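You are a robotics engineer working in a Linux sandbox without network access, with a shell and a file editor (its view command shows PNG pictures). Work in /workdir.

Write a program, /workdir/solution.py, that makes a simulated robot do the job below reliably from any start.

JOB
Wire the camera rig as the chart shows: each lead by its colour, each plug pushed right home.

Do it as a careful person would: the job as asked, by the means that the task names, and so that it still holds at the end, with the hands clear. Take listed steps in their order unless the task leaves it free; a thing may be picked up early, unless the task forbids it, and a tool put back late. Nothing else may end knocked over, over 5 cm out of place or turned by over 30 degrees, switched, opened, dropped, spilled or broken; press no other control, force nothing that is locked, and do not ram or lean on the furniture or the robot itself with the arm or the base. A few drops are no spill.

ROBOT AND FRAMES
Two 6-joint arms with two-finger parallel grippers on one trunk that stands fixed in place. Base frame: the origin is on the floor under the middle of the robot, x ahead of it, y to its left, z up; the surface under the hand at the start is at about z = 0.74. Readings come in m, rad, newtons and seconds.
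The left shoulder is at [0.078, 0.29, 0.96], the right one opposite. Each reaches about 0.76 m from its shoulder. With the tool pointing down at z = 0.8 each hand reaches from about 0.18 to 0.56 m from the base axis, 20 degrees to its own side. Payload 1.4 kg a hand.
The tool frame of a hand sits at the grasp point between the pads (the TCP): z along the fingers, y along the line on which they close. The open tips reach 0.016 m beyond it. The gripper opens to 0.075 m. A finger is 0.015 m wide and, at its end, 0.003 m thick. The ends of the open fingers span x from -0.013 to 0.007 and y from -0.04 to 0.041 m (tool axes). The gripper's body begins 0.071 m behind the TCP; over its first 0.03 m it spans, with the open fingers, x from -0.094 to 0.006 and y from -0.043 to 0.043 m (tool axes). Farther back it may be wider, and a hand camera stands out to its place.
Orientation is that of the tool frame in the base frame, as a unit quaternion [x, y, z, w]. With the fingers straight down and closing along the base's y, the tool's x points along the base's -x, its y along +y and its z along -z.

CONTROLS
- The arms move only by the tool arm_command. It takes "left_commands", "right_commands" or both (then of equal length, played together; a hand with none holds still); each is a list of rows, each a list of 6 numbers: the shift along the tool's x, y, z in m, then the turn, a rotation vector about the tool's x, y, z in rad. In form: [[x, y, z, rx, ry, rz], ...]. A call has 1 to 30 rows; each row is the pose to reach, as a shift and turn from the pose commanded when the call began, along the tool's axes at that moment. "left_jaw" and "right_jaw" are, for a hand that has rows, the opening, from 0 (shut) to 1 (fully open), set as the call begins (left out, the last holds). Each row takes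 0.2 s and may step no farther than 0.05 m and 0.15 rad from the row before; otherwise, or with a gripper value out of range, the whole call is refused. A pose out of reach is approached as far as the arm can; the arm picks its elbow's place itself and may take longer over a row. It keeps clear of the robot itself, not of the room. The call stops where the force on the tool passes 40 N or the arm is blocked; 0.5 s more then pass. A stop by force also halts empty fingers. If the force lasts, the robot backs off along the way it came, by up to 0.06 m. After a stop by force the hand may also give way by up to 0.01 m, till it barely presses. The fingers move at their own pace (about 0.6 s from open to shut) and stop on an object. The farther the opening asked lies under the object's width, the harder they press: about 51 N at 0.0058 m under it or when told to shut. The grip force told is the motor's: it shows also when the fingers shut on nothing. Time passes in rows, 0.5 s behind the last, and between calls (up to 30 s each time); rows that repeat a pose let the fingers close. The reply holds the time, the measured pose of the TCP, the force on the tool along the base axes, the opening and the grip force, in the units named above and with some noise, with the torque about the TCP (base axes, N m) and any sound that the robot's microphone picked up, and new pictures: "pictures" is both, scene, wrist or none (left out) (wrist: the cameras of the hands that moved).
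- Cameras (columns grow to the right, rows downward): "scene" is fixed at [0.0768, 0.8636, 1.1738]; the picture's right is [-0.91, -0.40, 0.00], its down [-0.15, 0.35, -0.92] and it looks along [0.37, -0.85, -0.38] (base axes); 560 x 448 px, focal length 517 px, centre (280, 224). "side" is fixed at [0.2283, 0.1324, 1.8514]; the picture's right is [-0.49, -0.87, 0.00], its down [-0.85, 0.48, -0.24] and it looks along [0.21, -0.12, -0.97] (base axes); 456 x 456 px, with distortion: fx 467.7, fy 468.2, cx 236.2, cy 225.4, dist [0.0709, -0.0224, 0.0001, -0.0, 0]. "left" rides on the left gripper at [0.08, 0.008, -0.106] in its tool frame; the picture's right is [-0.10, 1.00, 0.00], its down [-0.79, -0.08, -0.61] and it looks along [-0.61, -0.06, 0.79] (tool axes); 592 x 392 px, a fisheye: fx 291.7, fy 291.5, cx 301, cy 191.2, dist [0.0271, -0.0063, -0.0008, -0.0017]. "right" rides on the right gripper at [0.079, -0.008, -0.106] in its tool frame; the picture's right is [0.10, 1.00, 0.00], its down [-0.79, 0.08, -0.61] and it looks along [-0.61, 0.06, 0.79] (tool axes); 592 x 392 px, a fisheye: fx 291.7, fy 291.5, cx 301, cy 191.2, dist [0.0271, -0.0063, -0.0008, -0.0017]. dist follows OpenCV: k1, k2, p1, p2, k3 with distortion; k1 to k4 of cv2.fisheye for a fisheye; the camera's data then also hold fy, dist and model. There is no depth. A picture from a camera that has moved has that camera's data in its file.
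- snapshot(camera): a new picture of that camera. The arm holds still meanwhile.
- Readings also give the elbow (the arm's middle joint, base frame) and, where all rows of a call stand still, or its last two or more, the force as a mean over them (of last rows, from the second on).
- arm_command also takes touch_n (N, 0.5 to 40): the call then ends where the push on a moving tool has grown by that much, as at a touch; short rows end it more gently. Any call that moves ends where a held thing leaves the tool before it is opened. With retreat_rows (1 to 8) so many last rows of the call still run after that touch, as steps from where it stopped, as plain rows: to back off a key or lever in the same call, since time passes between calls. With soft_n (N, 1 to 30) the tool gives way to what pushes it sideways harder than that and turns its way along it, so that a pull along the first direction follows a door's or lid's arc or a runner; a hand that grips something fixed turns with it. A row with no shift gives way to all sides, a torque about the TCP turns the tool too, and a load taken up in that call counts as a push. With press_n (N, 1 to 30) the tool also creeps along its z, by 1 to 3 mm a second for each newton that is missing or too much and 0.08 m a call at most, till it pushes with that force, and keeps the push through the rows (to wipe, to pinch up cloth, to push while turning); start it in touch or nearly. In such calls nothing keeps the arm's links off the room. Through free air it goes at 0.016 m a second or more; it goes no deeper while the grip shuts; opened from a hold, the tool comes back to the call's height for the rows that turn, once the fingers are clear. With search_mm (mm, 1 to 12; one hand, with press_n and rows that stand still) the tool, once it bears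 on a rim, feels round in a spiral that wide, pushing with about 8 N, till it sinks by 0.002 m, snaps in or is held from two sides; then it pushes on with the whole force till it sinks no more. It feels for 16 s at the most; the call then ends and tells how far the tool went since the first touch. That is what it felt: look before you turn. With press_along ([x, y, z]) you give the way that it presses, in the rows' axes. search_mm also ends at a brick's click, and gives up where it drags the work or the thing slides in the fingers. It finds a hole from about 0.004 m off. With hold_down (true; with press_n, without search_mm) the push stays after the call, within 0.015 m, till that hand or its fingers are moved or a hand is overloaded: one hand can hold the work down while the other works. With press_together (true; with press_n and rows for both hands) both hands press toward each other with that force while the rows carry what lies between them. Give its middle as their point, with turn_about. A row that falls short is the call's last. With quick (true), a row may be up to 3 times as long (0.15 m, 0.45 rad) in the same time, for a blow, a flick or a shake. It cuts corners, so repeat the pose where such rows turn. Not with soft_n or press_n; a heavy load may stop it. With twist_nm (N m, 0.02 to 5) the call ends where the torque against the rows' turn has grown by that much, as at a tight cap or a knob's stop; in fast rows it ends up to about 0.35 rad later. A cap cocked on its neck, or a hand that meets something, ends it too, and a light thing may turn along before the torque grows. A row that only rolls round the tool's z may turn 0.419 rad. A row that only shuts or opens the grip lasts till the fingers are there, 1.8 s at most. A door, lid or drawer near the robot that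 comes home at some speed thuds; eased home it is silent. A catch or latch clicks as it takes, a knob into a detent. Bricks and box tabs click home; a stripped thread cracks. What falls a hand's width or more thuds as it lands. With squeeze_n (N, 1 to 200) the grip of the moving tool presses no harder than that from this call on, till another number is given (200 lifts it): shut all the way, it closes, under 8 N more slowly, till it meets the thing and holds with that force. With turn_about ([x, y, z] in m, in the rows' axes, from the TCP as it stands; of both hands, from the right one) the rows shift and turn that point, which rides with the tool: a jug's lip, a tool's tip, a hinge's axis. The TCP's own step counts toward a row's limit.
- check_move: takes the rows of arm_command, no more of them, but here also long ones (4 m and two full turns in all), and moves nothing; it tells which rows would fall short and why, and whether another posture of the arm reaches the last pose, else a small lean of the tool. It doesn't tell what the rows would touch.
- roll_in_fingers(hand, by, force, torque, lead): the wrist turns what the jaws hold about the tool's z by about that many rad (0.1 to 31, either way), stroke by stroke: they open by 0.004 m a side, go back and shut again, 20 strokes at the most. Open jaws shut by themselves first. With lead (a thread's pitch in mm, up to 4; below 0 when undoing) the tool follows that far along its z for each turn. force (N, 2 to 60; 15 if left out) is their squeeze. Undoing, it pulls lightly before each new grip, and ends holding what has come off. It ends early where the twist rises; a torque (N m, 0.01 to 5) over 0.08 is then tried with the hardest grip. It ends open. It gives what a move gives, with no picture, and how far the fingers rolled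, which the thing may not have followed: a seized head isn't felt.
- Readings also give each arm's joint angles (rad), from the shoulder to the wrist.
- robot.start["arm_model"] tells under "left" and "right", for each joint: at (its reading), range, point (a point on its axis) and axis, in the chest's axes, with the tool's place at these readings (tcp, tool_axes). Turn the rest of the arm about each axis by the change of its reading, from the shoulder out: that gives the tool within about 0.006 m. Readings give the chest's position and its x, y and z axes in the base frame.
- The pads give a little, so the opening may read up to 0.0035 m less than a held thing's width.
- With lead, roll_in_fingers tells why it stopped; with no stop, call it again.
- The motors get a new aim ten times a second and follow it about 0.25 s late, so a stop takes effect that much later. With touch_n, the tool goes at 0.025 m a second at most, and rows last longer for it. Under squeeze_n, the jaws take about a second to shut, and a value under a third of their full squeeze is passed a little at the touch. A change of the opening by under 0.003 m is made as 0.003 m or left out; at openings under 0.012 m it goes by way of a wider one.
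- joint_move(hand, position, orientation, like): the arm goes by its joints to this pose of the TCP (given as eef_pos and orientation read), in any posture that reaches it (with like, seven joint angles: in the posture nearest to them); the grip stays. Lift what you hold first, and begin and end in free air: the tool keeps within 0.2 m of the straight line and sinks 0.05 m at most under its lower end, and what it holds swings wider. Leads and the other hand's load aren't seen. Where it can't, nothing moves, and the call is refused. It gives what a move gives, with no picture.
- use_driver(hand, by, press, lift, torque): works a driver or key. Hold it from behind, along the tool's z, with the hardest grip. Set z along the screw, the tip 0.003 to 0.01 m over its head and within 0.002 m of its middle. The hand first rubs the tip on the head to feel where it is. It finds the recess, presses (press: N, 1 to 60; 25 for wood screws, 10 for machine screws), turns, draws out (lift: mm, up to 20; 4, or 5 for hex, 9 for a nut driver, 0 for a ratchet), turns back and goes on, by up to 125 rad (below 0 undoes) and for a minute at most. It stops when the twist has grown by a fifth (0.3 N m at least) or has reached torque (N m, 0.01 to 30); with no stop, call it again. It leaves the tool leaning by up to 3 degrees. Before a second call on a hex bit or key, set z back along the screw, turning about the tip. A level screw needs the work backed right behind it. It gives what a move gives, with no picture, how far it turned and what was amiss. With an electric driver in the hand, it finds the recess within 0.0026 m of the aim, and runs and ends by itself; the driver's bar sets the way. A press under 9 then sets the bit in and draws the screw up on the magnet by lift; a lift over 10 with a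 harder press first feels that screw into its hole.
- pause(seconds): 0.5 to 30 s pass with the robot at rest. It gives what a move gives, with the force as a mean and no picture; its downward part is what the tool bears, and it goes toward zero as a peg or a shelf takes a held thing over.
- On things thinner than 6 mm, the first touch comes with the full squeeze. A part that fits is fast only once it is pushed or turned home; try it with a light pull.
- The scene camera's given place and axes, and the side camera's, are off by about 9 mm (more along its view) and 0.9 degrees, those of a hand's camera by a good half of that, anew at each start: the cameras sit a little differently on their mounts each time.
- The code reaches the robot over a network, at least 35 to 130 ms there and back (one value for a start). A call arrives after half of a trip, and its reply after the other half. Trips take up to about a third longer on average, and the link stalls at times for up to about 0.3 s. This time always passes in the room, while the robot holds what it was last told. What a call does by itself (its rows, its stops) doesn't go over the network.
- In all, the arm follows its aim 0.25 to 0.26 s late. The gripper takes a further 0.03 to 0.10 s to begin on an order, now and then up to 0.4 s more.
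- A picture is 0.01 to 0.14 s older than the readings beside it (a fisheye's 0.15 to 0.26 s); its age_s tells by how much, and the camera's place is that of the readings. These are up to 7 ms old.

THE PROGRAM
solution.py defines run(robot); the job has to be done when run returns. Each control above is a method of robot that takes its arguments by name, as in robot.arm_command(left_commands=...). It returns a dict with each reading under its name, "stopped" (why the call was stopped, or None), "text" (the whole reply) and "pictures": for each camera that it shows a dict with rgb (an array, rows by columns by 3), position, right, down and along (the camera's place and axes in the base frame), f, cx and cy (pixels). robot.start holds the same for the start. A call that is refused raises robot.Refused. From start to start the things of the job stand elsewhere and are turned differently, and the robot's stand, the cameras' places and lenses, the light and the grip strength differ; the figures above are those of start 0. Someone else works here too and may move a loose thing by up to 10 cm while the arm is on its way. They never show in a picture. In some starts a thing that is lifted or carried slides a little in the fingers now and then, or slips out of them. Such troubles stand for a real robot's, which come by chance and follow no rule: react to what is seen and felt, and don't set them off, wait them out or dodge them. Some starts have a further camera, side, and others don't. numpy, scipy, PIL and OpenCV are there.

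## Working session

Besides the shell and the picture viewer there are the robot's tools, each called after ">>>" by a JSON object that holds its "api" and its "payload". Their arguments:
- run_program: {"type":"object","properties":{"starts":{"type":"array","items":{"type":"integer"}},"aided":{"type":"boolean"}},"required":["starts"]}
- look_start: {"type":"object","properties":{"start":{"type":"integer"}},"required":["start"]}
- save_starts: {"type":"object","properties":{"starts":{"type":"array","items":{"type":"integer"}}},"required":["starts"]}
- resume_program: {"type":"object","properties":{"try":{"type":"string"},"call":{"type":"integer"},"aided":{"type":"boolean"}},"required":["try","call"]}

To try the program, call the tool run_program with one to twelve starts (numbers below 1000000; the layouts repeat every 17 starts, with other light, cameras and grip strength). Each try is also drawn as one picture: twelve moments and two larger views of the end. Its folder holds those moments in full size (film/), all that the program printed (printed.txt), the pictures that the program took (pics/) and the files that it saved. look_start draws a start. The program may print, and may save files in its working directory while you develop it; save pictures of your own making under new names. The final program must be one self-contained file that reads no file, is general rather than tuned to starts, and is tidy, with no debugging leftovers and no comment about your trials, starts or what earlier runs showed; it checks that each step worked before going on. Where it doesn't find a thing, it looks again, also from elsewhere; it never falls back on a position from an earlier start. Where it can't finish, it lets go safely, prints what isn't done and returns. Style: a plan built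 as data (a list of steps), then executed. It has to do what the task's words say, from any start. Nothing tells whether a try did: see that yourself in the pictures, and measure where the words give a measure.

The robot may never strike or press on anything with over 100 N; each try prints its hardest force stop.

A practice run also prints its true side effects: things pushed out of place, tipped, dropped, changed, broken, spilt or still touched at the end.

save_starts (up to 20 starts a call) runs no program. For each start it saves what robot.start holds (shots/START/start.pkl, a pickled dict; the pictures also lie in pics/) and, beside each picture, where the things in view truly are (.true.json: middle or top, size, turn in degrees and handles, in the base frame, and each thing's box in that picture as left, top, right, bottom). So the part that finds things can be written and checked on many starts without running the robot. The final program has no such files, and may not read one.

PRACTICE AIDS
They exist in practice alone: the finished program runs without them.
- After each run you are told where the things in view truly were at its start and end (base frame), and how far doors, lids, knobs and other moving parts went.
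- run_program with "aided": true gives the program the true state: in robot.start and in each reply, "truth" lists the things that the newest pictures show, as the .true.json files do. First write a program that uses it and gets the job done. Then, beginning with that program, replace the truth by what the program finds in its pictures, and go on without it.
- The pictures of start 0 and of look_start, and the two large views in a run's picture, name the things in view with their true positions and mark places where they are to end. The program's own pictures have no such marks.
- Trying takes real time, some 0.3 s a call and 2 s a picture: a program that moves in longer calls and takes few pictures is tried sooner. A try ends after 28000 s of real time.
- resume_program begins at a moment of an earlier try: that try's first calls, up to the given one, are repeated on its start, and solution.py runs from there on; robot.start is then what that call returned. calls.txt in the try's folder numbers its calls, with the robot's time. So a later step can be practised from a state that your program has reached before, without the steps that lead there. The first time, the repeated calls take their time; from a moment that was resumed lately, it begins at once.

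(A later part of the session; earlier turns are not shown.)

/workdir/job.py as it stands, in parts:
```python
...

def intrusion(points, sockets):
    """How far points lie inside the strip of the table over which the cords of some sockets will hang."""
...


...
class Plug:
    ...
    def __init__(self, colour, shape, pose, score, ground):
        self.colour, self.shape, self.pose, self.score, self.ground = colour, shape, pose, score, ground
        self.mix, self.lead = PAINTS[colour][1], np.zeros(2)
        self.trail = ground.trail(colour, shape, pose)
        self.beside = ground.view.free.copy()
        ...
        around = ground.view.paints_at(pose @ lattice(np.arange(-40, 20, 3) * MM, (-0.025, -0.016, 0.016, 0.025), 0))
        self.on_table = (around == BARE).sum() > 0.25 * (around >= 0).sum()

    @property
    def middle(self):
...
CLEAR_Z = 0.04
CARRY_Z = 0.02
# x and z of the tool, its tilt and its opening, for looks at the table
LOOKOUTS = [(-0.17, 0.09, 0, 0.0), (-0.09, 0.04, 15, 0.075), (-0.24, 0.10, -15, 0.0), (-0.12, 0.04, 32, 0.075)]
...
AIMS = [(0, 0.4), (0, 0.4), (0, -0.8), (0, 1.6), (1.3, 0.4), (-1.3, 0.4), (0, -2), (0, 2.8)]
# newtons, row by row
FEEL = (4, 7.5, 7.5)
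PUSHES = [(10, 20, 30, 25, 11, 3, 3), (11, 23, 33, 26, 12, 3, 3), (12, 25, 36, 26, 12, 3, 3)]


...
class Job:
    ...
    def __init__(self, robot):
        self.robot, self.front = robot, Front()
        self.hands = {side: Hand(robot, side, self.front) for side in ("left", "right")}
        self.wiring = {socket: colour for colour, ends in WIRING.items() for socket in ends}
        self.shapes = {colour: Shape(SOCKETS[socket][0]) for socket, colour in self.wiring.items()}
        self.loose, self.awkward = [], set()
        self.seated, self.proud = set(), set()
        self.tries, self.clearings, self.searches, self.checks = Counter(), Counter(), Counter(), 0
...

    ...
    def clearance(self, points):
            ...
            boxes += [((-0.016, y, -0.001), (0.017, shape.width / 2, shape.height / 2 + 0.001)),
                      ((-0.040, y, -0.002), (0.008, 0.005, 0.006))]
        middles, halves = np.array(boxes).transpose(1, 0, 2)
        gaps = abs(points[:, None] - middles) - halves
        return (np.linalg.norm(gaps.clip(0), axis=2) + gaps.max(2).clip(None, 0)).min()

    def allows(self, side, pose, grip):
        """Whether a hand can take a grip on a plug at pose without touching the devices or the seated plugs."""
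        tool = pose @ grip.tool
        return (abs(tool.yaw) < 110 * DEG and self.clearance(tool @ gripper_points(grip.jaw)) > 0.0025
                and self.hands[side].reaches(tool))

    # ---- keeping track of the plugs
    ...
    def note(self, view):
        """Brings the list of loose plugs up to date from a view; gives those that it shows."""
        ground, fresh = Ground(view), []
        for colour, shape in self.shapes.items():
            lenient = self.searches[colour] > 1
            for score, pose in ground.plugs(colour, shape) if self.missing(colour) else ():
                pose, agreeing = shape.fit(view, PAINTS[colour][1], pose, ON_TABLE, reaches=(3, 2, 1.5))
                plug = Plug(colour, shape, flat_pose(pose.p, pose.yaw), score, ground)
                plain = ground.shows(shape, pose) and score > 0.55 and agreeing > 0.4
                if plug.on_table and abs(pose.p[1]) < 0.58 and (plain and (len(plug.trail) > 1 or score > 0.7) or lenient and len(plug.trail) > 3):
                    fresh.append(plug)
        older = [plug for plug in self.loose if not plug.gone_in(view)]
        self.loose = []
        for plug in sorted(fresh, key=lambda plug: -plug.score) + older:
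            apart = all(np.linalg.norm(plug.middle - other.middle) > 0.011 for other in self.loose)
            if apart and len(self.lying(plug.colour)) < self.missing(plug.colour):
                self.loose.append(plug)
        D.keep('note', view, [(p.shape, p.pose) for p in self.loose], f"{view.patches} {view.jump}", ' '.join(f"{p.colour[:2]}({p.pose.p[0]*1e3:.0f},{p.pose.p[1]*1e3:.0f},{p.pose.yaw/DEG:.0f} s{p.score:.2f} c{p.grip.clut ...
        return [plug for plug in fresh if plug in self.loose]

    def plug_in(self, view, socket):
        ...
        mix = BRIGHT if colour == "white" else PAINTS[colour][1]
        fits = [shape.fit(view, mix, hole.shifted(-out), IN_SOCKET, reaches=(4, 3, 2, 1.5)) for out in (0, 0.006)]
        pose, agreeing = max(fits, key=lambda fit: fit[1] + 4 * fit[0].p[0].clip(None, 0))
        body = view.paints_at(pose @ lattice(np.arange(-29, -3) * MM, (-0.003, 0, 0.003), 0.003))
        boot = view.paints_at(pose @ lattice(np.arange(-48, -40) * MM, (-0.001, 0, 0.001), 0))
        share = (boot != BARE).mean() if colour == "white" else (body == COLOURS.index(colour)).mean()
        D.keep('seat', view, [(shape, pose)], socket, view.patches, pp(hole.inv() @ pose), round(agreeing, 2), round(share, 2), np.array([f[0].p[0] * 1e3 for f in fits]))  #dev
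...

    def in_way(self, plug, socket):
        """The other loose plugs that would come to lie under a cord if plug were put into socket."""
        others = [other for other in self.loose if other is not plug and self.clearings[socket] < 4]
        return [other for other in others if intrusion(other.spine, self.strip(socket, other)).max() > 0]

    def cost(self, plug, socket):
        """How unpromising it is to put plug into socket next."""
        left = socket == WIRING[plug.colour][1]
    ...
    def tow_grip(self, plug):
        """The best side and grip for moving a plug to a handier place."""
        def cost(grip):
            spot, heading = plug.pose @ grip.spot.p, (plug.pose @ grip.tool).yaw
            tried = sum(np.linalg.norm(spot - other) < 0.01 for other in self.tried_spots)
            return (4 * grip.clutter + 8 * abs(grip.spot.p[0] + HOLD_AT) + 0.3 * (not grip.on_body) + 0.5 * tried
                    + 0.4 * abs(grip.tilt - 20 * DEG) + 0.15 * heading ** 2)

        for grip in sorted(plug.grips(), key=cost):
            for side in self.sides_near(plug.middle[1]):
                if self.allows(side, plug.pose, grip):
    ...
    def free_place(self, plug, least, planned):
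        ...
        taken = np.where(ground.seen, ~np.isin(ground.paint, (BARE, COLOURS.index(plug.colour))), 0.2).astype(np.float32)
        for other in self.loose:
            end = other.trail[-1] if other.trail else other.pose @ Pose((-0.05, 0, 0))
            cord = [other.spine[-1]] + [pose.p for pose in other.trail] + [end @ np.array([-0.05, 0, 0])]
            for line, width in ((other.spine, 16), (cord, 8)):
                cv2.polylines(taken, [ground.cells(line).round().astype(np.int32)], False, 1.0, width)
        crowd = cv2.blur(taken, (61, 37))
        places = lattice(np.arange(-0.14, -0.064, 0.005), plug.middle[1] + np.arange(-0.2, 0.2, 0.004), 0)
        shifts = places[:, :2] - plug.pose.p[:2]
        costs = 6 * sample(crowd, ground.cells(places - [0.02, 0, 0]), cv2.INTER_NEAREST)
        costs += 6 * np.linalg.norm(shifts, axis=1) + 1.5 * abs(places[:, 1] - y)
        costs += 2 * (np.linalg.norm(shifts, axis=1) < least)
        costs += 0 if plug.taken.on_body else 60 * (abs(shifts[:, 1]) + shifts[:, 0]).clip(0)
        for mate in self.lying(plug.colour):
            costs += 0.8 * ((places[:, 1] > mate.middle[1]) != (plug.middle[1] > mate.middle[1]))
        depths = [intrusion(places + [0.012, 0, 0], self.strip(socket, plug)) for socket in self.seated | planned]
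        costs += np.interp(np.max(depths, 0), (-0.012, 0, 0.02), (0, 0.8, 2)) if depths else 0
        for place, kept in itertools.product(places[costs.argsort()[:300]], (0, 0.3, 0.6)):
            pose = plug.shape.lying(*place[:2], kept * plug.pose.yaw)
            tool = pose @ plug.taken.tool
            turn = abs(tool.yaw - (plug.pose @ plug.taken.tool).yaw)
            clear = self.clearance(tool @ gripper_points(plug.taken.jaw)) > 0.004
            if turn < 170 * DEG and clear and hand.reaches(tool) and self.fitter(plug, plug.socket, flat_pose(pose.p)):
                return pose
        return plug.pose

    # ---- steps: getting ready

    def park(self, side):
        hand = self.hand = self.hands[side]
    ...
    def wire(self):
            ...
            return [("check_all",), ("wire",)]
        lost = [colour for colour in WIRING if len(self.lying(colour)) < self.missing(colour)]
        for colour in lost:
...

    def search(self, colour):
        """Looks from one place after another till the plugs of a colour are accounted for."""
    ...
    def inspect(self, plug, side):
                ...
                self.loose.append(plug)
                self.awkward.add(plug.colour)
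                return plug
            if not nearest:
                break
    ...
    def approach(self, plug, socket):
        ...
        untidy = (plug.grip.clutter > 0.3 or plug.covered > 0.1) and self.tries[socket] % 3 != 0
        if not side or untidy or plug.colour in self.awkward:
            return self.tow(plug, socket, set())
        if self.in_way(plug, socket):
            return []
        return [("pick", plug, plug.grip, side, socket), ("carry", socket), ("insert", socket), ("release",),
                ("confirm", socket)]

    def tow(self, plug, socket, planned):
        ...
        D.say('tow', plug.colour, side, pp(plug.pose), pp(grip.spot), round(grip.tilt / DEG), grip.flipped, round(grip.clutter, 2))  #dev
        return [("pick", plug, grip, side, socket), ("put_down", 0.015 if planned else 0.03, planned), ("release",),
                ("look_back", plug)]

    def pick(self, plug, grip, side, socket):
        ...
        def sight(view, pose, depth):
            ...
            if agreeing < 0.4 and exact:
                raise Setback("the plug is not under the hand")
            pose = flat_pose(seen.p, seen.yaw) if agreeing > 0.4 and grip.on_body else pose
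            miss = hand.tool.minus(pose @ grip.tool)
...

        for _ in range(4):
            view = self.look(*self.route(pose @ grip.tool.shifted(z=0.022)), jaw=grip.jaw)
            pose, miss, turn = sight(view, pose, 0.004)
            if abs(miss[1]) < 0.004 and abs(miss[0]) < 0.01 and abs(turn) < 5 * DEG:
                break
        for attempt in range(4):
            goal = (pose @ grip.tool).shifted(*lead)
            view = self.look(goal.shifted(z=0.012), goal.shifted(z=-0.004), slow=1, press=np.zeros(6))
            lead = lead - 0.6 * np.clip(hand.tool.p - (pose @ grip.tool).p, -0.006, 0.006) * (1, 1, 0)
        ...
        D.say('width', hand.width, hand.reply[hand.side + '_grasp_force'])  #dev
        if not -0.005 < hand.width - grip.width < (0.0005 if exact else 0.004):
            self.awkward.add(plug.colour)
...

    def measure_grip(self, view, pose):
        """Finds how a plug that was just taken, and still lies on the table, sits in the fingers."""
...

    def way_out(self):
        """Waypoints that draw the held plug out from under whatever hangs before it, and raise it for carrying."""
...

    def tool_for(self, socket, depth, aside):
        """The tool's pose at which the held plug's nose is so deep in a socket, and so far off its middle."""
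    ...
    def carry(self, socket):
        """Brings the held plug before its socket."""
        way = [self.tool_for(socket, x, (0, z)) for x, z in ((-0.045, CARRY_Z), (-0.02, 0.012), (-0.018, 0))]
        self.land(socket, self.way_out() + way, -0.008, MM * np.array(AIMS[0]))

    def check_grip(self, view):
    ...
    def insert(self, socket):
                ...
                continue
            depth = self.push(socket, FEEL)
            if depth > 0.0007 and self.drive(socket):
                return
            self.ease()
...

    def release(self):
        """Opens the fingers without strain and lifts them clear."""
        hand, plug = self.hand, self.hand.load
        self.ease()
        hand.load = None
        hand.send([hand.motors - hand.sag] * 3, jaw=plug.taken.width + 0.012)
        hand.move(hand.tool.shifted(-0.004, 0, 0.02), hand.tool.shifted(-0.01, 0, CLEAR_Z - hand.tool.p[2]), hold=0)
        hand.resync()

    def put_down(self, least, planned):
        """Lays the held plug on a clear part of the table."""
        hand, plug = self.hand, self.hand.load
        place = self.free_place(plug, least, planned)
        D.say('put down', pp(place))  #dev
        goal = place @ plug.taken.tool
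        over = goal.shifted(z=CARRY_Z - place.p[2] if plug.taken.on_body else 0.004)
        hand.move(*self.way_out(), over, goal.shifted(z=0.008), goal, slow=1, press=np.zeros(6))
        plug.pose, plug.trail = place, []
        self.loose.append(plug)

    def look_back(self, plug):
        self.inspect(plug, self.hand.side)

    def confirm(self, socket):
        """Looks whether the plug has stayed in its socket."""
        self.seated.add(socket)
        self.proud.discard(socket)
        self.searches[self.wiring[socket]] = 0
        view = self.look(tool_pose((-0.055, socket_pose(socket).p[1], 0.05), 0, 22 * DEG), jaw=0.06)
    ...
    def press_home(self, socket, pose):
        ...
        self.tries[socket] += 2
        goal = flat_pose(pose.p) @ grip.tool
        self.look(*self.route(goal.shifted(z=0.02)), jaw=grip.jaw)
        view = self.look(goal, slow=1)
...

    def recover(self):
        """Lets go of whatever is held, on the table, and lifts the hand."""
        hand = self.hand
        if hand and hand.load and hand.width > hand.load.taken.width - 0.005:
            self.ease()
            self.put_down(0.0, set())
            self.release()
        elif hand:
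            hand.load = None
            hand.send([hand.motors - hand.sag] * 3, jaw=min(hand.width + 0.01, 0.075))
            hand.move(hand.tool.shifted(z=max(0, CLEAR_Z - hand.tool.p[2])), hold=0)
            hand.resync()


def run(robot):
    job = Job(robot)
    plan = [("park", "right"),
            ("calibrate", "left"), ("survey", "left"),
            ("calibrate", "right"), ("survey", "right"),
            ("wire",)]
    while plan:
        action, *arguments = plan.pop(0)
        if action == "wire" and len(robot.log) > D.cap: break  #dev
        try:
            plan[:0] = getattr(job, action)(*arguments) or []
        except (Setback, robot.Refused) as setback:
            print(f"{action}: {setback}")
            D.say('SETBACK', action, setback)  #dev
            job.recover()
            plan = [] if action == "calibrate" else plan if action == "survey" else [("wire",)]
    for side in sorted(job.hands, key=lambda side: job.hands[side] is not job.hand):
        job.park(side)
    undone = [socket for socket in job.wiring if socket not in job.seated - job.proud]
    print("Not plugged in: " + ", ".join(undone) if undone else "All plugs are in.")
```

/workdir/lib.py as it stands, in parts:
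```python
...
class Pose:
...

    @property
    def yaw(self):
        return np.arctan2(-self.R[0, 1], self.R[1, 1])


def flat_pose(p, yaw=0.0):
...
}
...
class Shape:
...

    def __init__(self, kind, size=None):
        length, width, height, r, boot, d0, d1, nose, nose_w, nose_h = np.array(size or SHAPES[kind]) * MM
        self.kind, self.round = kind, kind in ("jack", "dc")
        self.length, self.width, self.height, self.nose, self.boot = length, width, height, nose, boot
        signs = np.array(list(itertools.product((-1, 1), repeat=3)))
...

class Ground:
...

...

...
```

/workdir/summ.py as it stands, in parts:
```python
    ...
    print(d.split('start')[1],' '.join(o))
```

```bash
cd /workdir && cp job.py old/job23.py && cp lib.py old/lib23.py && cat ed.py && python - <<'EOF'
from ed import *
s=open('lib.py').read()
s=sub(s,'''    def __init__(self, kind, size=None):
        length, width, height, r, boot, d0, d1, nose, nose_w, nose_h = np.array(size or SHAPES[kind]) * MM
        self.kind, self.round = kind, kind in ("jack", "dc")
''','''    def __init__(self, kind, on_edge=False):
        length, width, height, r, boot, d0, d1, nose, nose_w, nose_h = np.array(SHAPES[kind]) * MM
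        if on_edge:
            width, height, nose_w, nose_h = height, width, nose_h, nose_w
        self.kind, self.round, self.on_edge = kind, kind in ("jack", "dc"), on_edge
''')
s=sub(s,'''class Ground:
''','''def cord_courses():
    """The courses that a seated plug and its cord can take from the socket down to the table, the straightest first."""
    run = np.arange(-42, 150, 4) * MM
    bends = sorted(itertools.product(np.arange(-15, 16, 3) * DEG, range(-12, 13)), key=lambda bend: np.hypot(30 * bend[0], bend[1]))
    headings = np.array([(run > 0) * (turn + curve * run) for turn, curve in bends])
    fall = run.clip(0) / 0.18
    z = -0.039 * (6 * fall ** 2 - 8 * fall ** 3 + 3 * fall ** 4)
    x, y = (3.9 * MM * np.cumsum(part, 1) for part in (-np.cos(headings), np.sin(headings)))
    return np.stack(np.broadcast_arrays(x, y, z), -1)


COURSES = cord_courses()


class Ground:
''')
s=sub(s,'''    def trail(self, colour, shape, pose, most=14):''','''    def trail(self, colour, shape, pose, most=22):''')
open('lib.py','w').write(s)

s=open('job.py').read()
s=sub(s,'''def intrusion(points, sockets):''','''def gaps(points, others):
    """For each point, how far the nearest of the others is, as seen from above."""
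    return np.linalg.norm(points[:, None, :2] - others[:, :2], axis=2).min(1, initial=1.0)


def intrusion(points, sockets):''')
s=sub(s,'''        self.on_table = (around == BARE).sum() > 0.25 * (around >= 0).sum()
''','''        self.on_table = (around == BARE).sum() > 0.25 * (around >= 0).sum()
        self.paints = ground.view.paints_at(self.line())
''')
s=sub(s,'''    @property
    def spine(self):
        """Points from the nose to the end of the boot."""
        return self.pose @ lattice((self.shape.nose, -self.shape.length / 2, -self.shape.length - self.shape.boot), (0,), 0)
''','''    def spine(self, pose=None):
        """Points from the nose to the end of the boot."""
        return (pose or self.pose) @ lattice(np.linspace(self.shape.nose, -self.shape.length - self.shape.boot, 10), (0,), 0)

    def line(self, steps=None):
        """Points a millimetre apart along the plug and on along its cord, for so many steps of its trail."""
        corners = np.array([*self.spine(), *(pose.p for pose in self.trail[:steps])])
        return np.linspace(corners[:-1], corners[1:], 6, endpoint=False, axis=1).reshape(-1, 3)

    def lies_under(self, other):
        """Whether another plug, or the first part of its cord, was seen to lie on this one's cord."""
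        crossing = gaps(self.line(), other.line(10)) < 0.005
        return other.colour != self.colour and (self.paints[crossing] == COLOURS.index(other.colour)).sum() >= 3

    def heading_at(self, place):
        """The heading that the stiff cord will give the plug once it is moved to place."""
        tail = (self.trail or [self.pose])[-1] @ np.array([0.006 * len(self.trail) - 0.15, 0, 0])
        before, after = (complex(*(point - tail)[:2]) for point in (self.pose.p, place))
        return float(np.clip(self.pose.yaw + 1.2 * np.angle(after / before), -0.9, 0.9))
''')
s=sub(s,'''CARRY_Z = 0.02
''','''LIFT = 0.02
''')
s=sub(s,'''        self.loose, self.awkward = [], set()
''','''        self.postures = {colour: [shape] + [Shape(shape.kind, on_edge=True)] * (not shape.round)
                         for colour, shape in self.shapes.items()}
        self.courses = {socket: np.zeros(len(COURSES)) for socket in SOCKETS}
        self.loose, self.awkward, self.stale, self.topples = [], set(), False, 0
''')
s=sub(s,'''((-0.040, y, -0.002), (0.008, 0.005, 0.006))]
        middles, halves = np.array(boxes).transpose(1, 0, 2)
        gaps = abs(points[:, None] - middles) - halves
        return (np.linalg.norm(gaps.clip(0), axis=2) + gaps.max(2).clip(None, 0)).min()
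''','''((-0.043, y, -0.002), (0.011, 0.005, 0.006))]
        middles, halves = np.array(boxes).transpose(1, 0, 2)
        beyond = abs(points[:, None] - middles) - halves
        return (np.linalg.norm(beyond.clip(0), axis=2) + beyond.max(2).clip(None, 0)).min()

    def hanging(self):
        """Points along the seated plugs and their cords, as far as these are in the air."""
        cords = [socket_pose(socket) @ COURSES[self.courses[socket].argmax()] for socket in self.seated]
        return np.reshape(cords, (-1, 3))

    def sidestep(self, pose, grip, toward):
        """The shift from a grip at which the fingers come down with no hanging cord between them, best on the side of y = toward."""
        spot, cords = pose @ grip.spot, self.hanging()
        ahead, aside, _ = (spot.inv() @ cords[cords[:, 2] > TABLE_Z + 0.011]).T
        shifts = [shift * spot.R[:, 1] for shift in np.arange(-20, 21) * 2 * MM
                  if (abs(aside[abs(ahead) < 0.026] - shift) > grip.jaw / 2 + 0.005).all()]
        return min(shifts, key=lambda shift: np.linalg.norm(shift) - 0.3 * shift[1] * np.sign(toward - spot.p[1]), default=None)
''')
s=sub(s,'''        """Whether a hand can take a grip on a plug at pose without touching the devices or the seated plugs."""
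        tool = pose @ grip.tool
        return (abs(tool.yaw) < 110 * DEG and self.clearance(tool @ gripper_points(grip.jaw)) > 0.0025
                and self.hands[side].reaches(tool))
''','''        """Whether a hand can take a grip on a plug at pose, clear of the devices, the seated plugs and their cords."""
        tool = pose @ grip.tool
        return (abs(tool.yaw) < 110 * DEG and self.clearance(tool @ gripper_points(grip.jaw)) > 0.0025
                and self.sidestep(pose, grip, 0.0) is not None and self.hands[side].reaches(tool))
''')
s=between(s,'''        ground, fresh = Ground(view), []
''','''        older = [plug''','''        ground, fresh = Ground(view), []
        for socket in self.seated:
            if abs(socket_pose(socket).p[1] - view.camera.p[1]) < 0.16:
                paints = view.paints_at(socket_pose(socket) @ COURSES)
                fit = (paints == COLOURS.index(self.wiring[socket])) - 0.5 * (paints >= 0)
                self.courses[socket] = 0.4 * self.courses[socket] + fit.mean(1)
        for colour, shape in ((colour, shape) for colour in WIRING if self.missing(colour) for shape in self.postures[colour]):
            lenient = self.searches[colour] > 1
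            for score, pose in ground.plugs(colour, shape):
                pose, agreeing = shape.fit(view, PAINTS[colour][1], pose, ON_TABLE, reaches=(3, 2, 1.5))
                plug = Plug(colour, shape, flat_pose(pose.p, pose.yaw), score + 0.5 * agreeing - 0.08 * shape.on_edge, ground)
                plain = ground.shows(shape, pose) and score > 0.55 and agreeing > 0.4 and (len(plug.trail) > 1 or score > 0.7)
                if plug.on_table and abs(pose.p[1]) < 0.58 and (plain or lenient and len(plug.trail) > 3):
                    fresh.append(plug)
''')
s=sub(s,'''{p.colour[:2]}({p.pose.p[0]*1e3:.0f}''','''{p.colour[:2]}{'E'*p.shape.on_edge}({p.pose.p[0]*1e3:.0f}''')
s=sub(s,'''t{len(p.trail)})" for p in fresh))''','''t{len(p.trail)})" for p in fresh if p in self.loose))''')
s=sub(s,'''        fits = [shape.fit(view, mix, hole.shifted(-out), IN_SOCKET, reaches=(4, 3, 2, 1.5)) for out in (0, 0.006)]
''','''        fits = [shape.fit(view, mix, hole.shifted(-out), IN_SOCKET, reaches=(4, 3, 2, 1.5)) for out in (0, 0.006)]
        if max(agreeing for _, agreeing in fits) < 0.7 and colour != "white":
            askew = [flat_pose(hole.p + (0.003, 0, 0), yaw * DEG) @ Pose((-0.004, 0, 0)) for yaw in (-20, -10, 10, 20)]
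            fits += [shape.fit(view, mix, pose, IN_SOCKET, reaches=(4, 3, 2, 1.5)) for pose in askew]
''')
s=between(s,'''    def in_way(self, plug, socket):''','''    def cost(self, plug, socket):''','''    def in_way(self, plug, socket):
        """The other loose plugs that lie on this one's lead, or would lie under it if it were put into socket."""
        others = [other for other in self.loose if other is not plug and self.clearings[socket] < 4]
        return [other for other in others if intrusion(other.spine(), self.strip(socket, other)).max() > 0
                or any(end.lies_under(other) for end in self.lying(plug.colour))]

''')
s=between(s,'''        def cost(grip):
''','''        for grip in sorted(plug.grips()''','''        def cost(grip):
            spot, heading = plug.pose @ grip.spot.p, (plug.pose @ grip.tool).yaw
            tried = sum(np.linalg.norm(spot - other) < 0.01 for other in self.tried_spots)
            overhung = gaps(spot[None], self.hanging())[0] < 0.012
            return (4 * grip.clutter + 8 * abs(grip.spot.p[0] + HOLD_AT) + 0.4 * (not grip.on_body) + 0.3 * tried
                    + 0.3 * overhung + 0.4 * abs(grip.tilt - 20 * DEG) + 0.15 * heading ** 2)

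''')
s=between(s,'''        for other in self.loose:
            end = other.trail''','''    # ---- steps: getting ready''','''        for other in self.loose:
            end = other.trail[-1] if other.trail else other.pose @ Pose((-0.05, 0, 0))
            for line, width in ((other.spine(), 16), (np.vstack([other.line(), end @ np.array([-0.05, 0, 0])]), 8)):
                cv2.polylines(taken, [ground.cells(line).round().astype(np.int32)], False, 1.0, width)
        crowd = cv2.blur(taken, (11, 41))
        places = lattice(np.arange(-0.14, -0.054, 0.006), plug.pose.p[1] + np.arange(-0.2, 0.2, 0.004), 0)
        poses = [plug.shape.lying(*place[:2], plug.heading_at(place)) for place in places]
        spines = np.array([plug.spine(pose) for pose in poses])
        shifts = spines.mean(1)[:, :2] - plug.spine().mean(0)[:2]
        costs = 6 * sample(crowd, ground.cells(spines), cv2.INTER_NEAREST).mean(1)
        costs += 6 * np.linalg.norm(shifts, axis=1) + 2 * (np.linalg.norm(shifts, axis=1) < least)
        clearing = any(self.wiring[socket] != plug.colour for socket in planned)
        costs += 2 * (shifts[:, 1] < least) if clearing else 1.5 * abs(places[:, 1] - y)
        costs += 0 if plug.taken.on_body else 60 * (abs(shifts[:, 1]) + shifts[:, 0]).clip(0)
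        for mate in self.lying(plug.colour):
            costs += 0.8 * ((plug.middle[1] + shifts[:, 1] > mate.middle[1]) != (plug.middle[1] > mate.middle[1]))
        depths = [intrusion(spines, self.strip(socket, plug)).max(1) for socket in self.seated | planned]
        costs += np.interp(np.max(depths, 0), (-0.016, 0, 0.02, 0.2), (0, 1.2, 2.4, 5)) if depths else 0
        for pose, kept in itertools.product([poses[i] for i in costs.argsort()[:300]], (1, 0.5, 0)):
            pose = flat_pose(pose.p, kept * pose.yaw)
            tool = pose @ plug.taken.tool
            turn = abs(tool.yaw - (plug.pose @ plug.taken.tool).yaw)
            clear = self.clearance(tool @ gripper_points(plug.taken.jaw)) > 0.004
            if turn < 170 * DEG and clear and hand.reaches(tool) and self.fitter(plug, plug.socket, pose.shifted(0.01)):
                return pose
        return plug.pose

''')
s=sub(s,'''        lost = [colour for colour in WIRING if''','''        if self.stale and self.loose:
            return [("glance",), ("wire",)]
        lost = [colour for colour in WIRING if''')
s=sub(s,'''    def search(self, colour):''','''    def glance(self):
        """Looks over the part of the table where the work goes on, since one lead drags others along."""
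        self.stale = False
        y = np.mean([plug.middle[1] for plug in next(filter(None, map(self.lying, WIRING)))]) + 0.03
        self.look_out(y, LOOKOUTS[0], self.hand.side if self.hand and self.hand.sign * y > -0.1 else self.sides_near(y)[0])

    def search(self, colour):''')
s=sub(s,'''        if not side or untidy or plug.colour in self.awkward:
            return self.tow(plug, socket, set())
        if self.in_way(plug, socket):
            return []
''','''        if self.in_way(plug, socket):
            return []
        if not side or untidy or plug.shape.on_edge or plug.colour in self.awkward:
            return self.tow(plug, socket, set())
''')
s=sub(s,'''("put_down", 0.015 if planned else 0.03, planned), ("release",),
                ("look_back", plug)]''','''("put_down", 0.025, planned), ("release",), ("look_back", plug)]''')
s=sub(s,'''                raise Setback("the plug is not under the hand")
''','''                self.awkward.add(plug.colour)
                raise Setback("the plug is not under the hand")
''')
s=sub(s,'''        for _ in range(4):
            view = self.look(*self.route(pose @ grip.tool.shifted(z=0.022)), jaw=grip.jaw)
            pose, miss, turn = sight(view, pose, 0.004)
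''','''        for _ in range(4):
            aside = self.sidestep(pose, grip, socket_pose(socket).p[1])
            parting = aside is not None and aside.any()
            goal = pose @ grip.tool.shifted(z=shape.height + 0.002 if parting else 0.022)
            if parting: D.say('parting', aside * 1e3)  #dev
            view = self.look(*(self.route(goal.shifted(*aside)) + [goal] if parting else self.route(goal)), jaw=grip.jaw)
            pose, miss, turn = sight(view, pose, 0.004)
''')
s=between(s,'''        if not -0.005 < hand.width - grip.width <''','''    def measure_grip''','''        widths = [posture.width for posture in self.postures[plug.colour]] if grip.on_body else [grip.width]
        if not min(widths) - 0.004 < hand.width < max(widths) + (0.0005 if exact else 0.004):
            self.awkward.add(plug.colour)
            raise Setback("the grip is not on the plug alone")
        plug.held, plug.taken, plug.socket, hand.load = hand.tool.inv() @ pose, grip, socket, plug
        plug.width, plug.on_edge = hand.width, len(widths) > 1 and hand.width < min(widths) + 0.001
        self.loose.remove(plug)
        if exact and plug.on_edge:
            raise Setback("the plug lies on its edge")
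        if exact:
            self.measure_grip(view, slide(pose, view, 2, hand.tool.minus(pose @ grip.tool)[2]))

''')
s=between(s,'''    def way_out(self):''','''    def tool_for(''','''    def way_to(self, goal):
        """Waypoints that draw the held plug from under whatever lies over it, and take it over goal no higher than need be."""
        hand, plug, cords = self.hand, self.hand.load, self.hanging()
        pose = hand.tool @ plug.held

        def top_near(pose):
            return cords[gaps(cords, plug.spine(pose)) < 0.02, 2].max(initial=TABLE_Z)

        outline = pose @ np.vstack(plug.shape.parts)
        overhead = any(self.clearance(outline * (1, 1, 0) + (0, 0, z)) < 0.008 for z in (-0.004, 0.004))
        back = min((-0.056 if overhead else -0.02) - outline[:, 0].max(), 0)
        snared = pose.p[2] < -0.02 and (plug.covered > 0.02 or top_near(pose) > TABLE_Z)
        draws = [(min(-by * pose.R[0, 0], back), -by * pose.R[1, 0], 0.004) for by in (0.03 * snared, 0.015 * snared, 0)]
        pose = pose.shifted(*next((draw for draw in draws if hand.reaches(hand.tool.shifted(*draw))), draws[-1]))
        span = goal.minus(pose)
        way = [pose.nudged(span * share) for share in np.linspace(0, 1, 2 + int(np.linalg.norm(span[:3]) / 0.014))]
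        heights = np.array([max(step.p[2], top_near(step) + LIFT) if plug.taken.on_body else pose.p[2] for step in way])
        heights = np.minimum(np.maximum.accumulate(heights), np.maximum.accumulate(heights[::-1])[::-1])
        D.say('way', pp(pose)[:3], 'snared' * int(snared), 'top', round(heights.max() * 1e3))  #dev
        return [step @ plug.held.inv() for step in [pose] + [step.shifted(z=z - step.p[2]) for step, z in zip(way, heights)]]

''')
s=sub(s,'''        way = [self.tool_for(socket, x, (0, z)) for x, z in ((-0.045, CARRY_Z), (-0.02, 0.012), (-0.018, 0))]
        self.land(socket, self.way_out() + way, -0.008, MM * np.array(AIMS[0]))
''','''        before = self.tool_for(socket, -0.02, (0, 0))
        self.land(socket, self.way_to(before @ self.hand.load.held) + [before], -0.008, MM * np.array(AIMS[0]))
''')
s=between(s,'''    def release(self):''','''    def confirm(self, socket):''','''    def release(self):
        """Opens the fingers without strain and lifts them clear; on the way they topple a plug that stands on its edge."""
        hand, plug = self.hand, self.hand.load
        self.ease()
        hand.load, self.stale = None, True
        hand.send([hand.motors - hand.sag] * 3, jaw=hand.width + 0.013)
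        if plug.on_edge:
            self.topples += 1
            level = hand.tool.shifted(z=TABLE_Z + 0.0125 - (hand.tool @ FINGER)[:, 2].min())
            hand.move(level, level @ Pose((0, 0.021 if self.topples % 2 else -0.021, 0)), slow=1)
            D.say('topple', (hand.tool @ FINGER)[:, 2].min() * 1e3 - TABLE_Z * 1e3)  #dev
        hand.move(hand.tool.shifted(-0.004, 0, 0.02), hand.tool.shifted(-0.01, 0, CLEAR_Z - hand.tool.p[2]), hold=0)
        hand.resync()

    def put_down(self, least, planned):
        """Lays the held plug on a clear part of the table."""
        hand, plug = self.hand, self.hand.load
        place = self.free_place(plug, least, planned)
        D.say('put down', pp(place))  #dev
        goal = place @ plug.taken.tool
        hand.move(*self.way_to(place), goal.shifted(z=0.004), goal, slow=1, press=np.zeros(6))
        self.loose.append(Plug(plug.colour, plug.shape, place, 0.0, plug.ground))

    def look_back(self):
        """Looks where the plug that was put down has come to rest."""
        self.note(self.look(*self.route(self.outlook(self.loose[-1], self.hand.side)), jaw=0.06))

''')
s=sub(s,'("look_back", plug)]','("look_back",)]')
s=between(s,'''        goal = flat_pose(pose.p) @ grip.tool
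''','''        self.push(socket, FEEL)
        self.drive(socket)
''','''        straight = socket_pose(socket).shifted(pose.p[0])
        askew = abs((pose @ grip.spot).p[1] - straight.p[1])
        self.look(*self.route((straight @ grip.tool).shifted(z=0.02)), jaw=grip.jaw + 2.5 * askew)
        view = self.look(straight @ grip.tool, slow=1)
        hand.send([hand.aim] * 6, jaw=0.0)
        plug = Plug(colour, self.shapes[colour], straight, 1.0, Ground(view))
        plug.held, plug.taken, plug.socket, hand.load = hand.tool.inv() @ straight, grip, socket, plug
''')
s=sub(s,'''        self.mix, self.lead = PAINTS[colour][1], np.zeros(2)
''','''        self.mix, self.lead, self.on_edge = PAINTS[colour][1], np.zeros(2), False
''')
s=sub(s,'''        plug.width, plug.on_edge = hand.width, len(widths) > 1 and''','''        plug.on_edge = len(widths) > 1 and''')
s=sub(s,'''        if hand and hand.load and hand.width > hand.load.taken.width - 0.005:''','''        self.stale = True
        if hand and hand.load and hand.width > (0.008 if hand.load.taken.on_body else 0.002):''')
open('job.py','w').write(s)
EOF
grep -n "spine\b" job.py | head -20
```

```text
def sub(s,a,b):
    assert s.count(a)==1,(s.count(a),a); return s.replace(a,b)
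def between(s,a,b,new):
    assert s.count(a)==1,(s.count(a),a)
    i=s.index(a); j=s.index(b,i); return s[:i]+new+s[j:]
102:    def spine(self, pose=None):
108:        corners = np.array([*self.spine(), *(pose.p for pose in self.trail[:steps])])
332:        return [other for other in others if intrusion(other.spine(), self.strip(socket, other)).max() > 0
363:            for line, width in ((other.spine(), 16), (np.vstack([other.line(), end @ np.array([-0.05, 0, 0])]), 8)):
368:        spines = np.array([plug.spine(pose) for pose in poses])
369:        shifts = spines.mean(1)[:, :2] - plug.spine().mean(0)[:2]
605:            return cords[gaps(cords, plug.spine(pose)) < 0.02, 2].max(initial=TABLE_Z)
```

```bash
cd /workdir && python - <<'EOF'
from ed import *
s=open('job.py').read()
s=sub(s,"2].max(initial=TABLE_Z)","2].max(initial=Ground.LEVEL)")
s=sub(s,"top_near(pose) > TABLE_Z)","top_near(pose) > Ground.LEVEL)")
s=between(s,'''        self.look_out(y, LOOKOUTS[0], self.hand.side if''','''    def search(''','''        sides = [side for side in self.sides_near(y) if self.hands[side].reaches(tool_pose((LOOKOUTS[0][0], y, LOOKOUTS[0][1])))]
        if sides:
            self.look_out(y, LOOKOUTS[0], self.hand.side if self.hand and self.hand.side in sides else sides[0])

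''')
open('job.py','w').write(s)
EOF
cat > t25.py <<'EOF'
import sys,time
from nv import *
import job
from job import *
for r in sys.argv[1:]:
    V=views(r); t0=time.time(); n=0
    for i,v in V.items():
        if i>260: break
        g=Ground(v); o=[]
        for c,k in (('green','usb'),('red','usb'),('white','lan')):
            F=[]
            for sh in (Shape(k),Shape(k,True)):
                for score,pose in g.plugs(c,sh):
                    pose,ag=sh.fit(v,PAINTS[c][1],pose,ON_TABLE,reaches=(3,2,1.5))
                    if g.shows(sh,pose) and score>.55 and ag>.4: F.append((sh.on_edge,score,ag,pose@np.array([-.016,0,0])))
            for e,sc,ag,p in F:
                m=[f for f in F if f[0]!=e and np.linalg.norm(f[3]-p)<.011]; n+=not e
                d=sc+.5*ag-(m[0][1]+.5*m[0][2]) if m else 9
                if e and d>-.03: o.append(f'{c[:2]}({p[0]*1e3:.0f},{p[1]*1e3:.0f}) E{sc:.2f}/{ag:.2f} '+(f'F{m[0][1]:.2f}/{m[0][2]:.2f} d{d:.2f}' if m else ''))
        if o: print(r,i,' | '.join(o))
    print(r,n,'flat',time.time()-t0)
EOF
python t25.py 23.16 23.11 > v/o1.txt & python t25.py 23.9 23.5 > v/o2.txt; wait; cat v/o1.txt v/o2.txt | cut -c1-170
```

```text
23.16 9 re(-51,218) E0.80/0.74 F0.84/0.71 d-0.02
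23.16 17 re(-45,265) E0.70/0.73 
23.16 147 gr(-98,123) E0.82/0.60 
23.16 148 gr(-156,148) E0.75/0.56  | gr(-98,122) E0.85/0.92 
23.16 160 gr(-156,151) E0.66/0.88 
23.16 161 gr(-156,151) E0.64/0.86 F0.55/0.51 d0.26 | gr(-98,126) E0.73/0.88 F0.71/0.69 d0.11
23.16 162 gr(-97,126) E0.75/0.77 F0.73/0.53 d0.14
23.16 170 gr(-155,155) E0.58/0.60 
23.16 171 gr(-156,149) E0.68/0.89  | gr(-98,124) E0.81/0.61 
23.16 176 gr(-156,149) E0.70/0.79  | gr(-98,124) E0.80/0.74 
23.16 182 gr(-157,150) E0.69/0.73 F0.57/0.47 d0.25 | gr(-98,125) E0.71/0.94 F0.56/0.47 d0.39 | wh(-338,226) E0.66/0.46 F0.69/0.43 d-0.01
23.16 183 gr(-157,156) E0.59/0.62 
23.16 185 gr(-156,149) E0.67/0.87  | gr(-98,125) E0.77/0.65 
23.16 190 gr(-157,150) E0.69/0.81 F0.58/0.51 d0.26 | gr(-98,125) E0.73/0.96 F0.57/0.52 d0.38 | wh(-339,228) E0.69/0.53 F0.70/0.46 d0.03
23.16 191 gr(-157,156) E0.57/0.61  | wh(-338,137) E0.57/0.41 
23.16 194 gr(-156,155) E0.57/0.72 
23.16 196 gr(-156,149) E0.65/0.89  | gr(-98,124) E0.81/0.69 
23.16 201 gr(-157,150) E0.69/0.85 F0.58/0.49 d0.30 | gr(-98,125) E0.75/0.90 F0.58/0.48 d0.38
23.16 205 gr(-156,149) E0.67/0.90  | gr(-98,124) E0.78/0.64 
23.16 210 gr(-157,150) E0.67/0.80  | gr(-98,125) E0.74/0.97 F0.59/0.51 d0.38 | wh(-339,229) E0.71/0.54 
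23.16 214 gr(-156,149) E0.66/0.84  | gr(-98,124) E0.75/0.63 
23.16 219 gr(-157,150) E0.69/0.79 F0.58/0.50 d0.25 | gr(-98,125) E0.75/0.95 F0.58/0.51 d0.38 | wh(-338,221) E0.70/0.42 F0.69/0.49 d-0.02
23.16 220 gr(-157,156) E0.57/0.68 F0.56/0.45 d0.13
23.16 221 gr(-158,149) E0.76/0.82 F0.64/0.52 d0.27 | gr(-99,124) E0.71/0.93 F0.62/0.57 d0.28 | re(-57,263) E0.59/0.54 
23.16 224 gr(-156,149) E0.69/0.85  | gr(-98,124) E0.77/0.61 
23.16 231 gr(-157,149) E0.66/0.66  | gr(-96,123) E0.78/0.92 F0.60/0.55 d0.36
23.16 238 gr(-152,156) E0.58/0.69 F0.60/0.49 d0.08
23.16 240 gr(-152,149) E0.74/0.68 F0.57/0.41 d0.31 | gr(-96,124) E0.78/0.91 F0.61/0.45 d0.40 | wh(-339,228) E0.70/0.51 F0.69/0.53 d-0.00
23.16 246 gr(-150,152) E0.58/0.59 F0.60/0.45 d0.04 | wh(-338,136) E0.58/0.43  | wh(-347,33) E0.63/0.42 
23.16 248 gr(-148,149) E0.75/0.87  | gr(-95,124) E0.81/0.64 
23.16 255 gr(-149,149) E0.75/0.82 F0.56/0.46 d0.37 | gr(-94,124) E0.77/0.89 F0.58/0.44 d0.41 | wh(-338,224) E0.55/0.43 
23.16 168 flat 57.56922650337219
23.11 10 re(-76,271) E0.80/0.70 F0.84/0.67 d-0.03 | wh(-97,365) E0.81/0.75 F0.83/0.52 d0.10
23.11 30 wh(-343,-550) E0.64/0.49 
23.11 109 gr(-74,106) E0.71/0.55 
23.11 84 flat 30.953327894210815
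23.9 200 wh(-151,353) E0.74/0.54 F0.77/0.52 d-0.01
23.9 203 re(-140,340) E0.66/0.46 
23.9 204 wh(-152,366) E0.62/0.52  | wh(-154,355) E0.57/0.61 
23.9 205 re(-142,337) E0.76/0.71 F0.72/0.74 d0.02 | wh(-155,365) E0.59/0.46 
23.9 215 wh(-164,366) E0.68/0.57 F0.65/0.49 d0.06
23.9 219 wh(-152,346) E0.60/0.75 F0.66/0.61 d0.01
23.9 220 wh(-151,353) E0.55/0.53 
23.9 221 wh(-151,342) E0.59/0.55  | wh(-161,368) E0.65/0.68 F0.67/0.46 d0.09
23.9 230 wh(-165,361) E0.65/0.46 F0.64/0.48 d0.00
23.9 231 wh(-150,346) E0.68/0.44 F0.69/0.44 d-0.01
23.9 101 flat 43.79625844955444
23.5 7 wh(-121,308) E0.91/1.00 F0.91/1.00 d-0.00
23.5 8 wh(-96,351) E0.91/0.98 F0.91/1.00 d-0.01
23.5 10 wh(-243,689) E0.75/0.56 
23.5 178 re(-63,185) E0.64/0.66 
23.5 219 re(-103,224) E0.69/0.43 
23.5 242 wh(-339,198) E0.68/0.58 F0.67/0.65 d-0.03
23.5 244 gr(-114,143) E0.88/0.91 F0.83/1.00 d-0.00 | re(-119,195) E0.79/0.77 F0.82/0.72 d-0.01 | wh(-96,350) E0.91/0.98 F0.93/1.00 d-0.03
23.5 245 wh(-337,312) E0.56/0.41 
23.5 254 wh(-122,306) E0.92/0.98 F0.92/1.00 d-0.00
23.5 206 flat 54.22039866447449
```

```bash
cd /workdir && python - <<'EOF'
from ed import *
s=open('job.py').read()
s=sub(s,"if plug.on_table and abs(pose.p[1]) < 0.58 and (plain","if plug.on_table and abs(pose.p[1]) < 0.58 and pose.p[0] > -0.3 and (plain")
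s=between(s,'''    def recover(self):''','''    for side in sorted(job.hands''','''    def recover(self):
        """Lets go of whatever is held, on the table, and lifts the hand."""
        hand, self.stale = self.hand, True
        if hand and hand.load and hand.width > (0.008 if hand.load.taken.on_body else 0.002):
            with contextlib.suppress(*self.troubles):
                self.ease()
                self.put_down(0.0, set())
            self.release()
        elif hand:
            hand.load = None
            hand.send([hand.motors - hand.sag] * 3, jaw=min(hand.width + 0.01, 0.075))
            hand.move(hand.tool.shifted(z=max(0, CLEAR_Z - hand.tool.p[2])), hold=0)
            hand.resync()


def run(robot):
    job, setbacks = Job(robot), 0
    plan = [("park", "right"),
            ("calibrate", "left"), ("survey", "left"),
            ("calibrate", "right"), ("survey", "right"),
            ("wire",)]
    while plan and setbacks < MOST_SETBACKS:
        action, *arguments = plan.pop(0)
        if action == "wire" and len(robot.log) > D.cap: break  #dev
        try:
            plan[:0] = getattr(job, action)(*arguments) or []
        except job.troubles as setback:
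            print(f"{action}: {setback}")
            D.say('SETBACK', action, setback)  #dev
            if not isinstance(setback, Setback): D.say(__import__('traceback').format_exc())  #dev
            setbacks += 1
            job.recover()
            plan = [] if action == "calibrate" else plan if action == "survey" else [("wire",)]
''')
s=sub(s,'''        self.robot, self.front = robot, Front()
''','''        self.robot, self.front = robot, Front()
        self.troubles = (Setback, robot.Refused, ValueError, cv2.error)
''')
s=sub(s,'''PUSHES = [''','''MOST_SETBACKS = 50
PUSHES = [''')
s=sub(s,'''# newtons, row by row
FEEL = (4, 7.5, 7.5)
MOST_SETBACKS = 50
''','''MOST_SETBACKS = 50
# newtons, row by row
FEEL = (4, 7.5, 7.5)
''')
open('job.py','w').write(s)
s=open('summ.py').read()
s=sub(s,"        if 'pop' in l","        if re.match(r'\\[\\d+\\] (topple|parting)',l): o.append(l.split()[1][:4].upper())\n        if 'pop' in l")
open('summ.py','w').write(s)
EOF
python build.py dev && python -c "
import ast;ast.parse(open('solution.py').read())" && python -m pyflakes solution.py 2>/dev/null | head
```

```text
(no output)
```

>>> {"api": "run_program", "payload": {"starts": [16]}}

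```text
start 16: the program ran to its end; ended at 693 s after 315 calls; force stops 0; side effects: none; picture: runs/024_start16/film.png
truly, at the start (base frame, m): white lead middle [0.331, 0.316, 0.743]; white plug middle [0.433, 0.381, 0.747], turned -69.0 degrees; white plug middle [0.45, 0.334, 0.747], turned -69.0 degrees; red lead middle [0.377, 0.245, 0.743]; red plug middle [0.494, 0.267, 0.746], turned -92.0 degrees; red plug middle [0.492, 0.217, 0.746], turned -92.0 degrees; green lead middle [0.352, 0.07, 0.745]; green plug middle [0.438, 0.155, 0.746], turned -58.0 degrees; green plug middle [0.461, 0.112, 0.746], turned -58.0 degrees; yellow lead middle [0.391, 0.048, 0.744]; yellow plug middle [0.508, 0.02, 0.746], turned -116.0 degrees; yellow plug middle [0.488, -0.025, 0.746], turned -115.0 degrees; purple lead middle [0.321, -0.034, 0.744]; purple plug middle [0.431, -0.083, 0.746], turned -123.0 degrees; purple plug middle [0.406, -0.121, 0.746], turned -125.0 degrees; black lead middle [0.325, -0.143, 0.743]
truly, at the end (base frame, m): white lead middle [0.41, 0.339, 0.761]; white plug middle [0.525, 0.385, 0.782], turned -90.0 degrees; white plug middle [0.525, 0.295, 0.78], turned -90.0 degrees; red lead middle [0.411, 0.182, 0.763]; red plug middle [0.523, 0.245, 0.781], turned -90.0 degrees; red plug middle [0.523, 0.121, 0.781], turned -90.0 degrees; green lead middle [0.434, 0.099, 0.766]; green plug middle [0.523, 0.016, 0.781], turned -90.0 degrees; green plug middle [0.523, 0.195, 0.781], turned -89.0 degrees; yellow lead middle [0.421, 0.01, 0.761]; yellow plug middle [0.525, 0.079, 0.781], turned -90.0 degrees; yellow plug middle [0.525, -0.098, 0.781], turned -90.0 degrees; purple lead middle [0.411, -0.085, 0.76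]; purple plug middle [0.525, -0.026, 0.781], turned -90.0 degrees; purple plug middle [0.525, -0.143, 0.781], turned -90.0 degrees; black lead middle [0.409, -0.229, 0.761]
315 calls 1 setbacks; All plugs are in.
```

```bash
cd /workdir && python summ.py 24; python sec.py 24.16 100-260 tow,put,way,parting,topple | cut -c1-120
```

```text
16 20:or 34:or 47:bl 61:bl 74:pu >ye 84:pu 97:pu 114:ye 116:ye 118:ye 120:ye 122:ye 136:ye PART PART 152:gr >re 162:gr !pick(the fingers) 172:gr 185:gr PRESS(RECORDER/CAM) PRESS(RECORDER/CAM) 232:re 245:re 260:wh 294:wh
[101] way [-33.5 -66.8 -30.7] top 0
[114] ===== yellow TRIGGER/SYNC A [-79.0 12.6 -35.3 0.0 0.0 -9.9] try 1
[116] ===== yellow TRIGGER/SYNC A [-79.2 12.7 -35.4 0.0 0.0 -9.6] try 2
[118] ===== yellow TRIGGER/SYNC A [-79.1 13.0 -35.4 0.0 0.0 -10.1] try 2
[120] ===== yellow CAMERA A/SYNC [-35.7 22.7 -35.3 0.0 0.0 -24.8] try 1
[122] ===== yellow CAMERA A/SYNC [-35.7 22.6 -35.3 0.0 0.0 -25.4] try 1
[127] way [-34.1 25.2 -31.2] top 0
[136] ===== yellow TRIGGER/SYNC A [-54.4 -11.4 -35.4 0.0 0.0 -19.4] try 3
[138] parting [0.6 1.9 0.0]
[139] parting [0.6 1.9 0.0]
[142] way [-81.1 0.3 -32.1] snared top 20
[152] ===== green CAMERA B/DATA [-93.4 126.1 -35.8 0.0 0.0 65.4] try 1
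[153] tow red left [-29.7 217.7 -35.9 0.0 0.0 -1.7] [-24.0 0.0 0.0 0.0 0.0 0.0] 24 False 0.03
[156] put down [-80.0 249.7 -35.8 0.0 0.0 13.4]
[156] way [-28.7 217.5 -32.5] top -15
[162] ===== green CAMERA B/DATA [-94.1 126.0 -35.8 0.0 0.0 67.1] try 1
[166] SETBACK pick the plug is not to be made out in the fingers
[167] put down [-56.0 157.7 -35.8 0.0 0.0 51.6]
[167] way [-84.7 127.1 -33.3] top -15
[172] ===== green CAMERA B/DATA [-119.2 156.9 -35.9 0.0 0.0 63.0] try 2
[176] way [-114.7 154.3 -34.3] top 20
[185] ===== green RECORDER/CAM B [-67.2 145.8 -35.9 0.0 0.0 59.8] try 1
[190] way [-62.9 148.7 -32.5] top 0
[204] ===== press home RECORDER/CAM B [-0.1 196.1 -0.2 -0.6 1.2 2.0]
[219] ===== press home RECORDER/CAM B [-2.0 195.8 -0.1 -0.5 1.4 4.7]
[232] ===== red CAMERA A/DATA [-71.7 251.4 -35.8 0.0 0.0 26.0] try 1
[236] way [-68.7 249.0 -33.5] top 20
[245] ===== red RECORDER/CAM A [-32.0 271.8 -35.8 0.0 0.0 22.9] try 1
[249] way [-30.9 269.8 -32.5] top 0
[260] ===== white RECORDER/LAN [-75.8 342.3 -34.8 0.0 0.0 21.0] try 1
```

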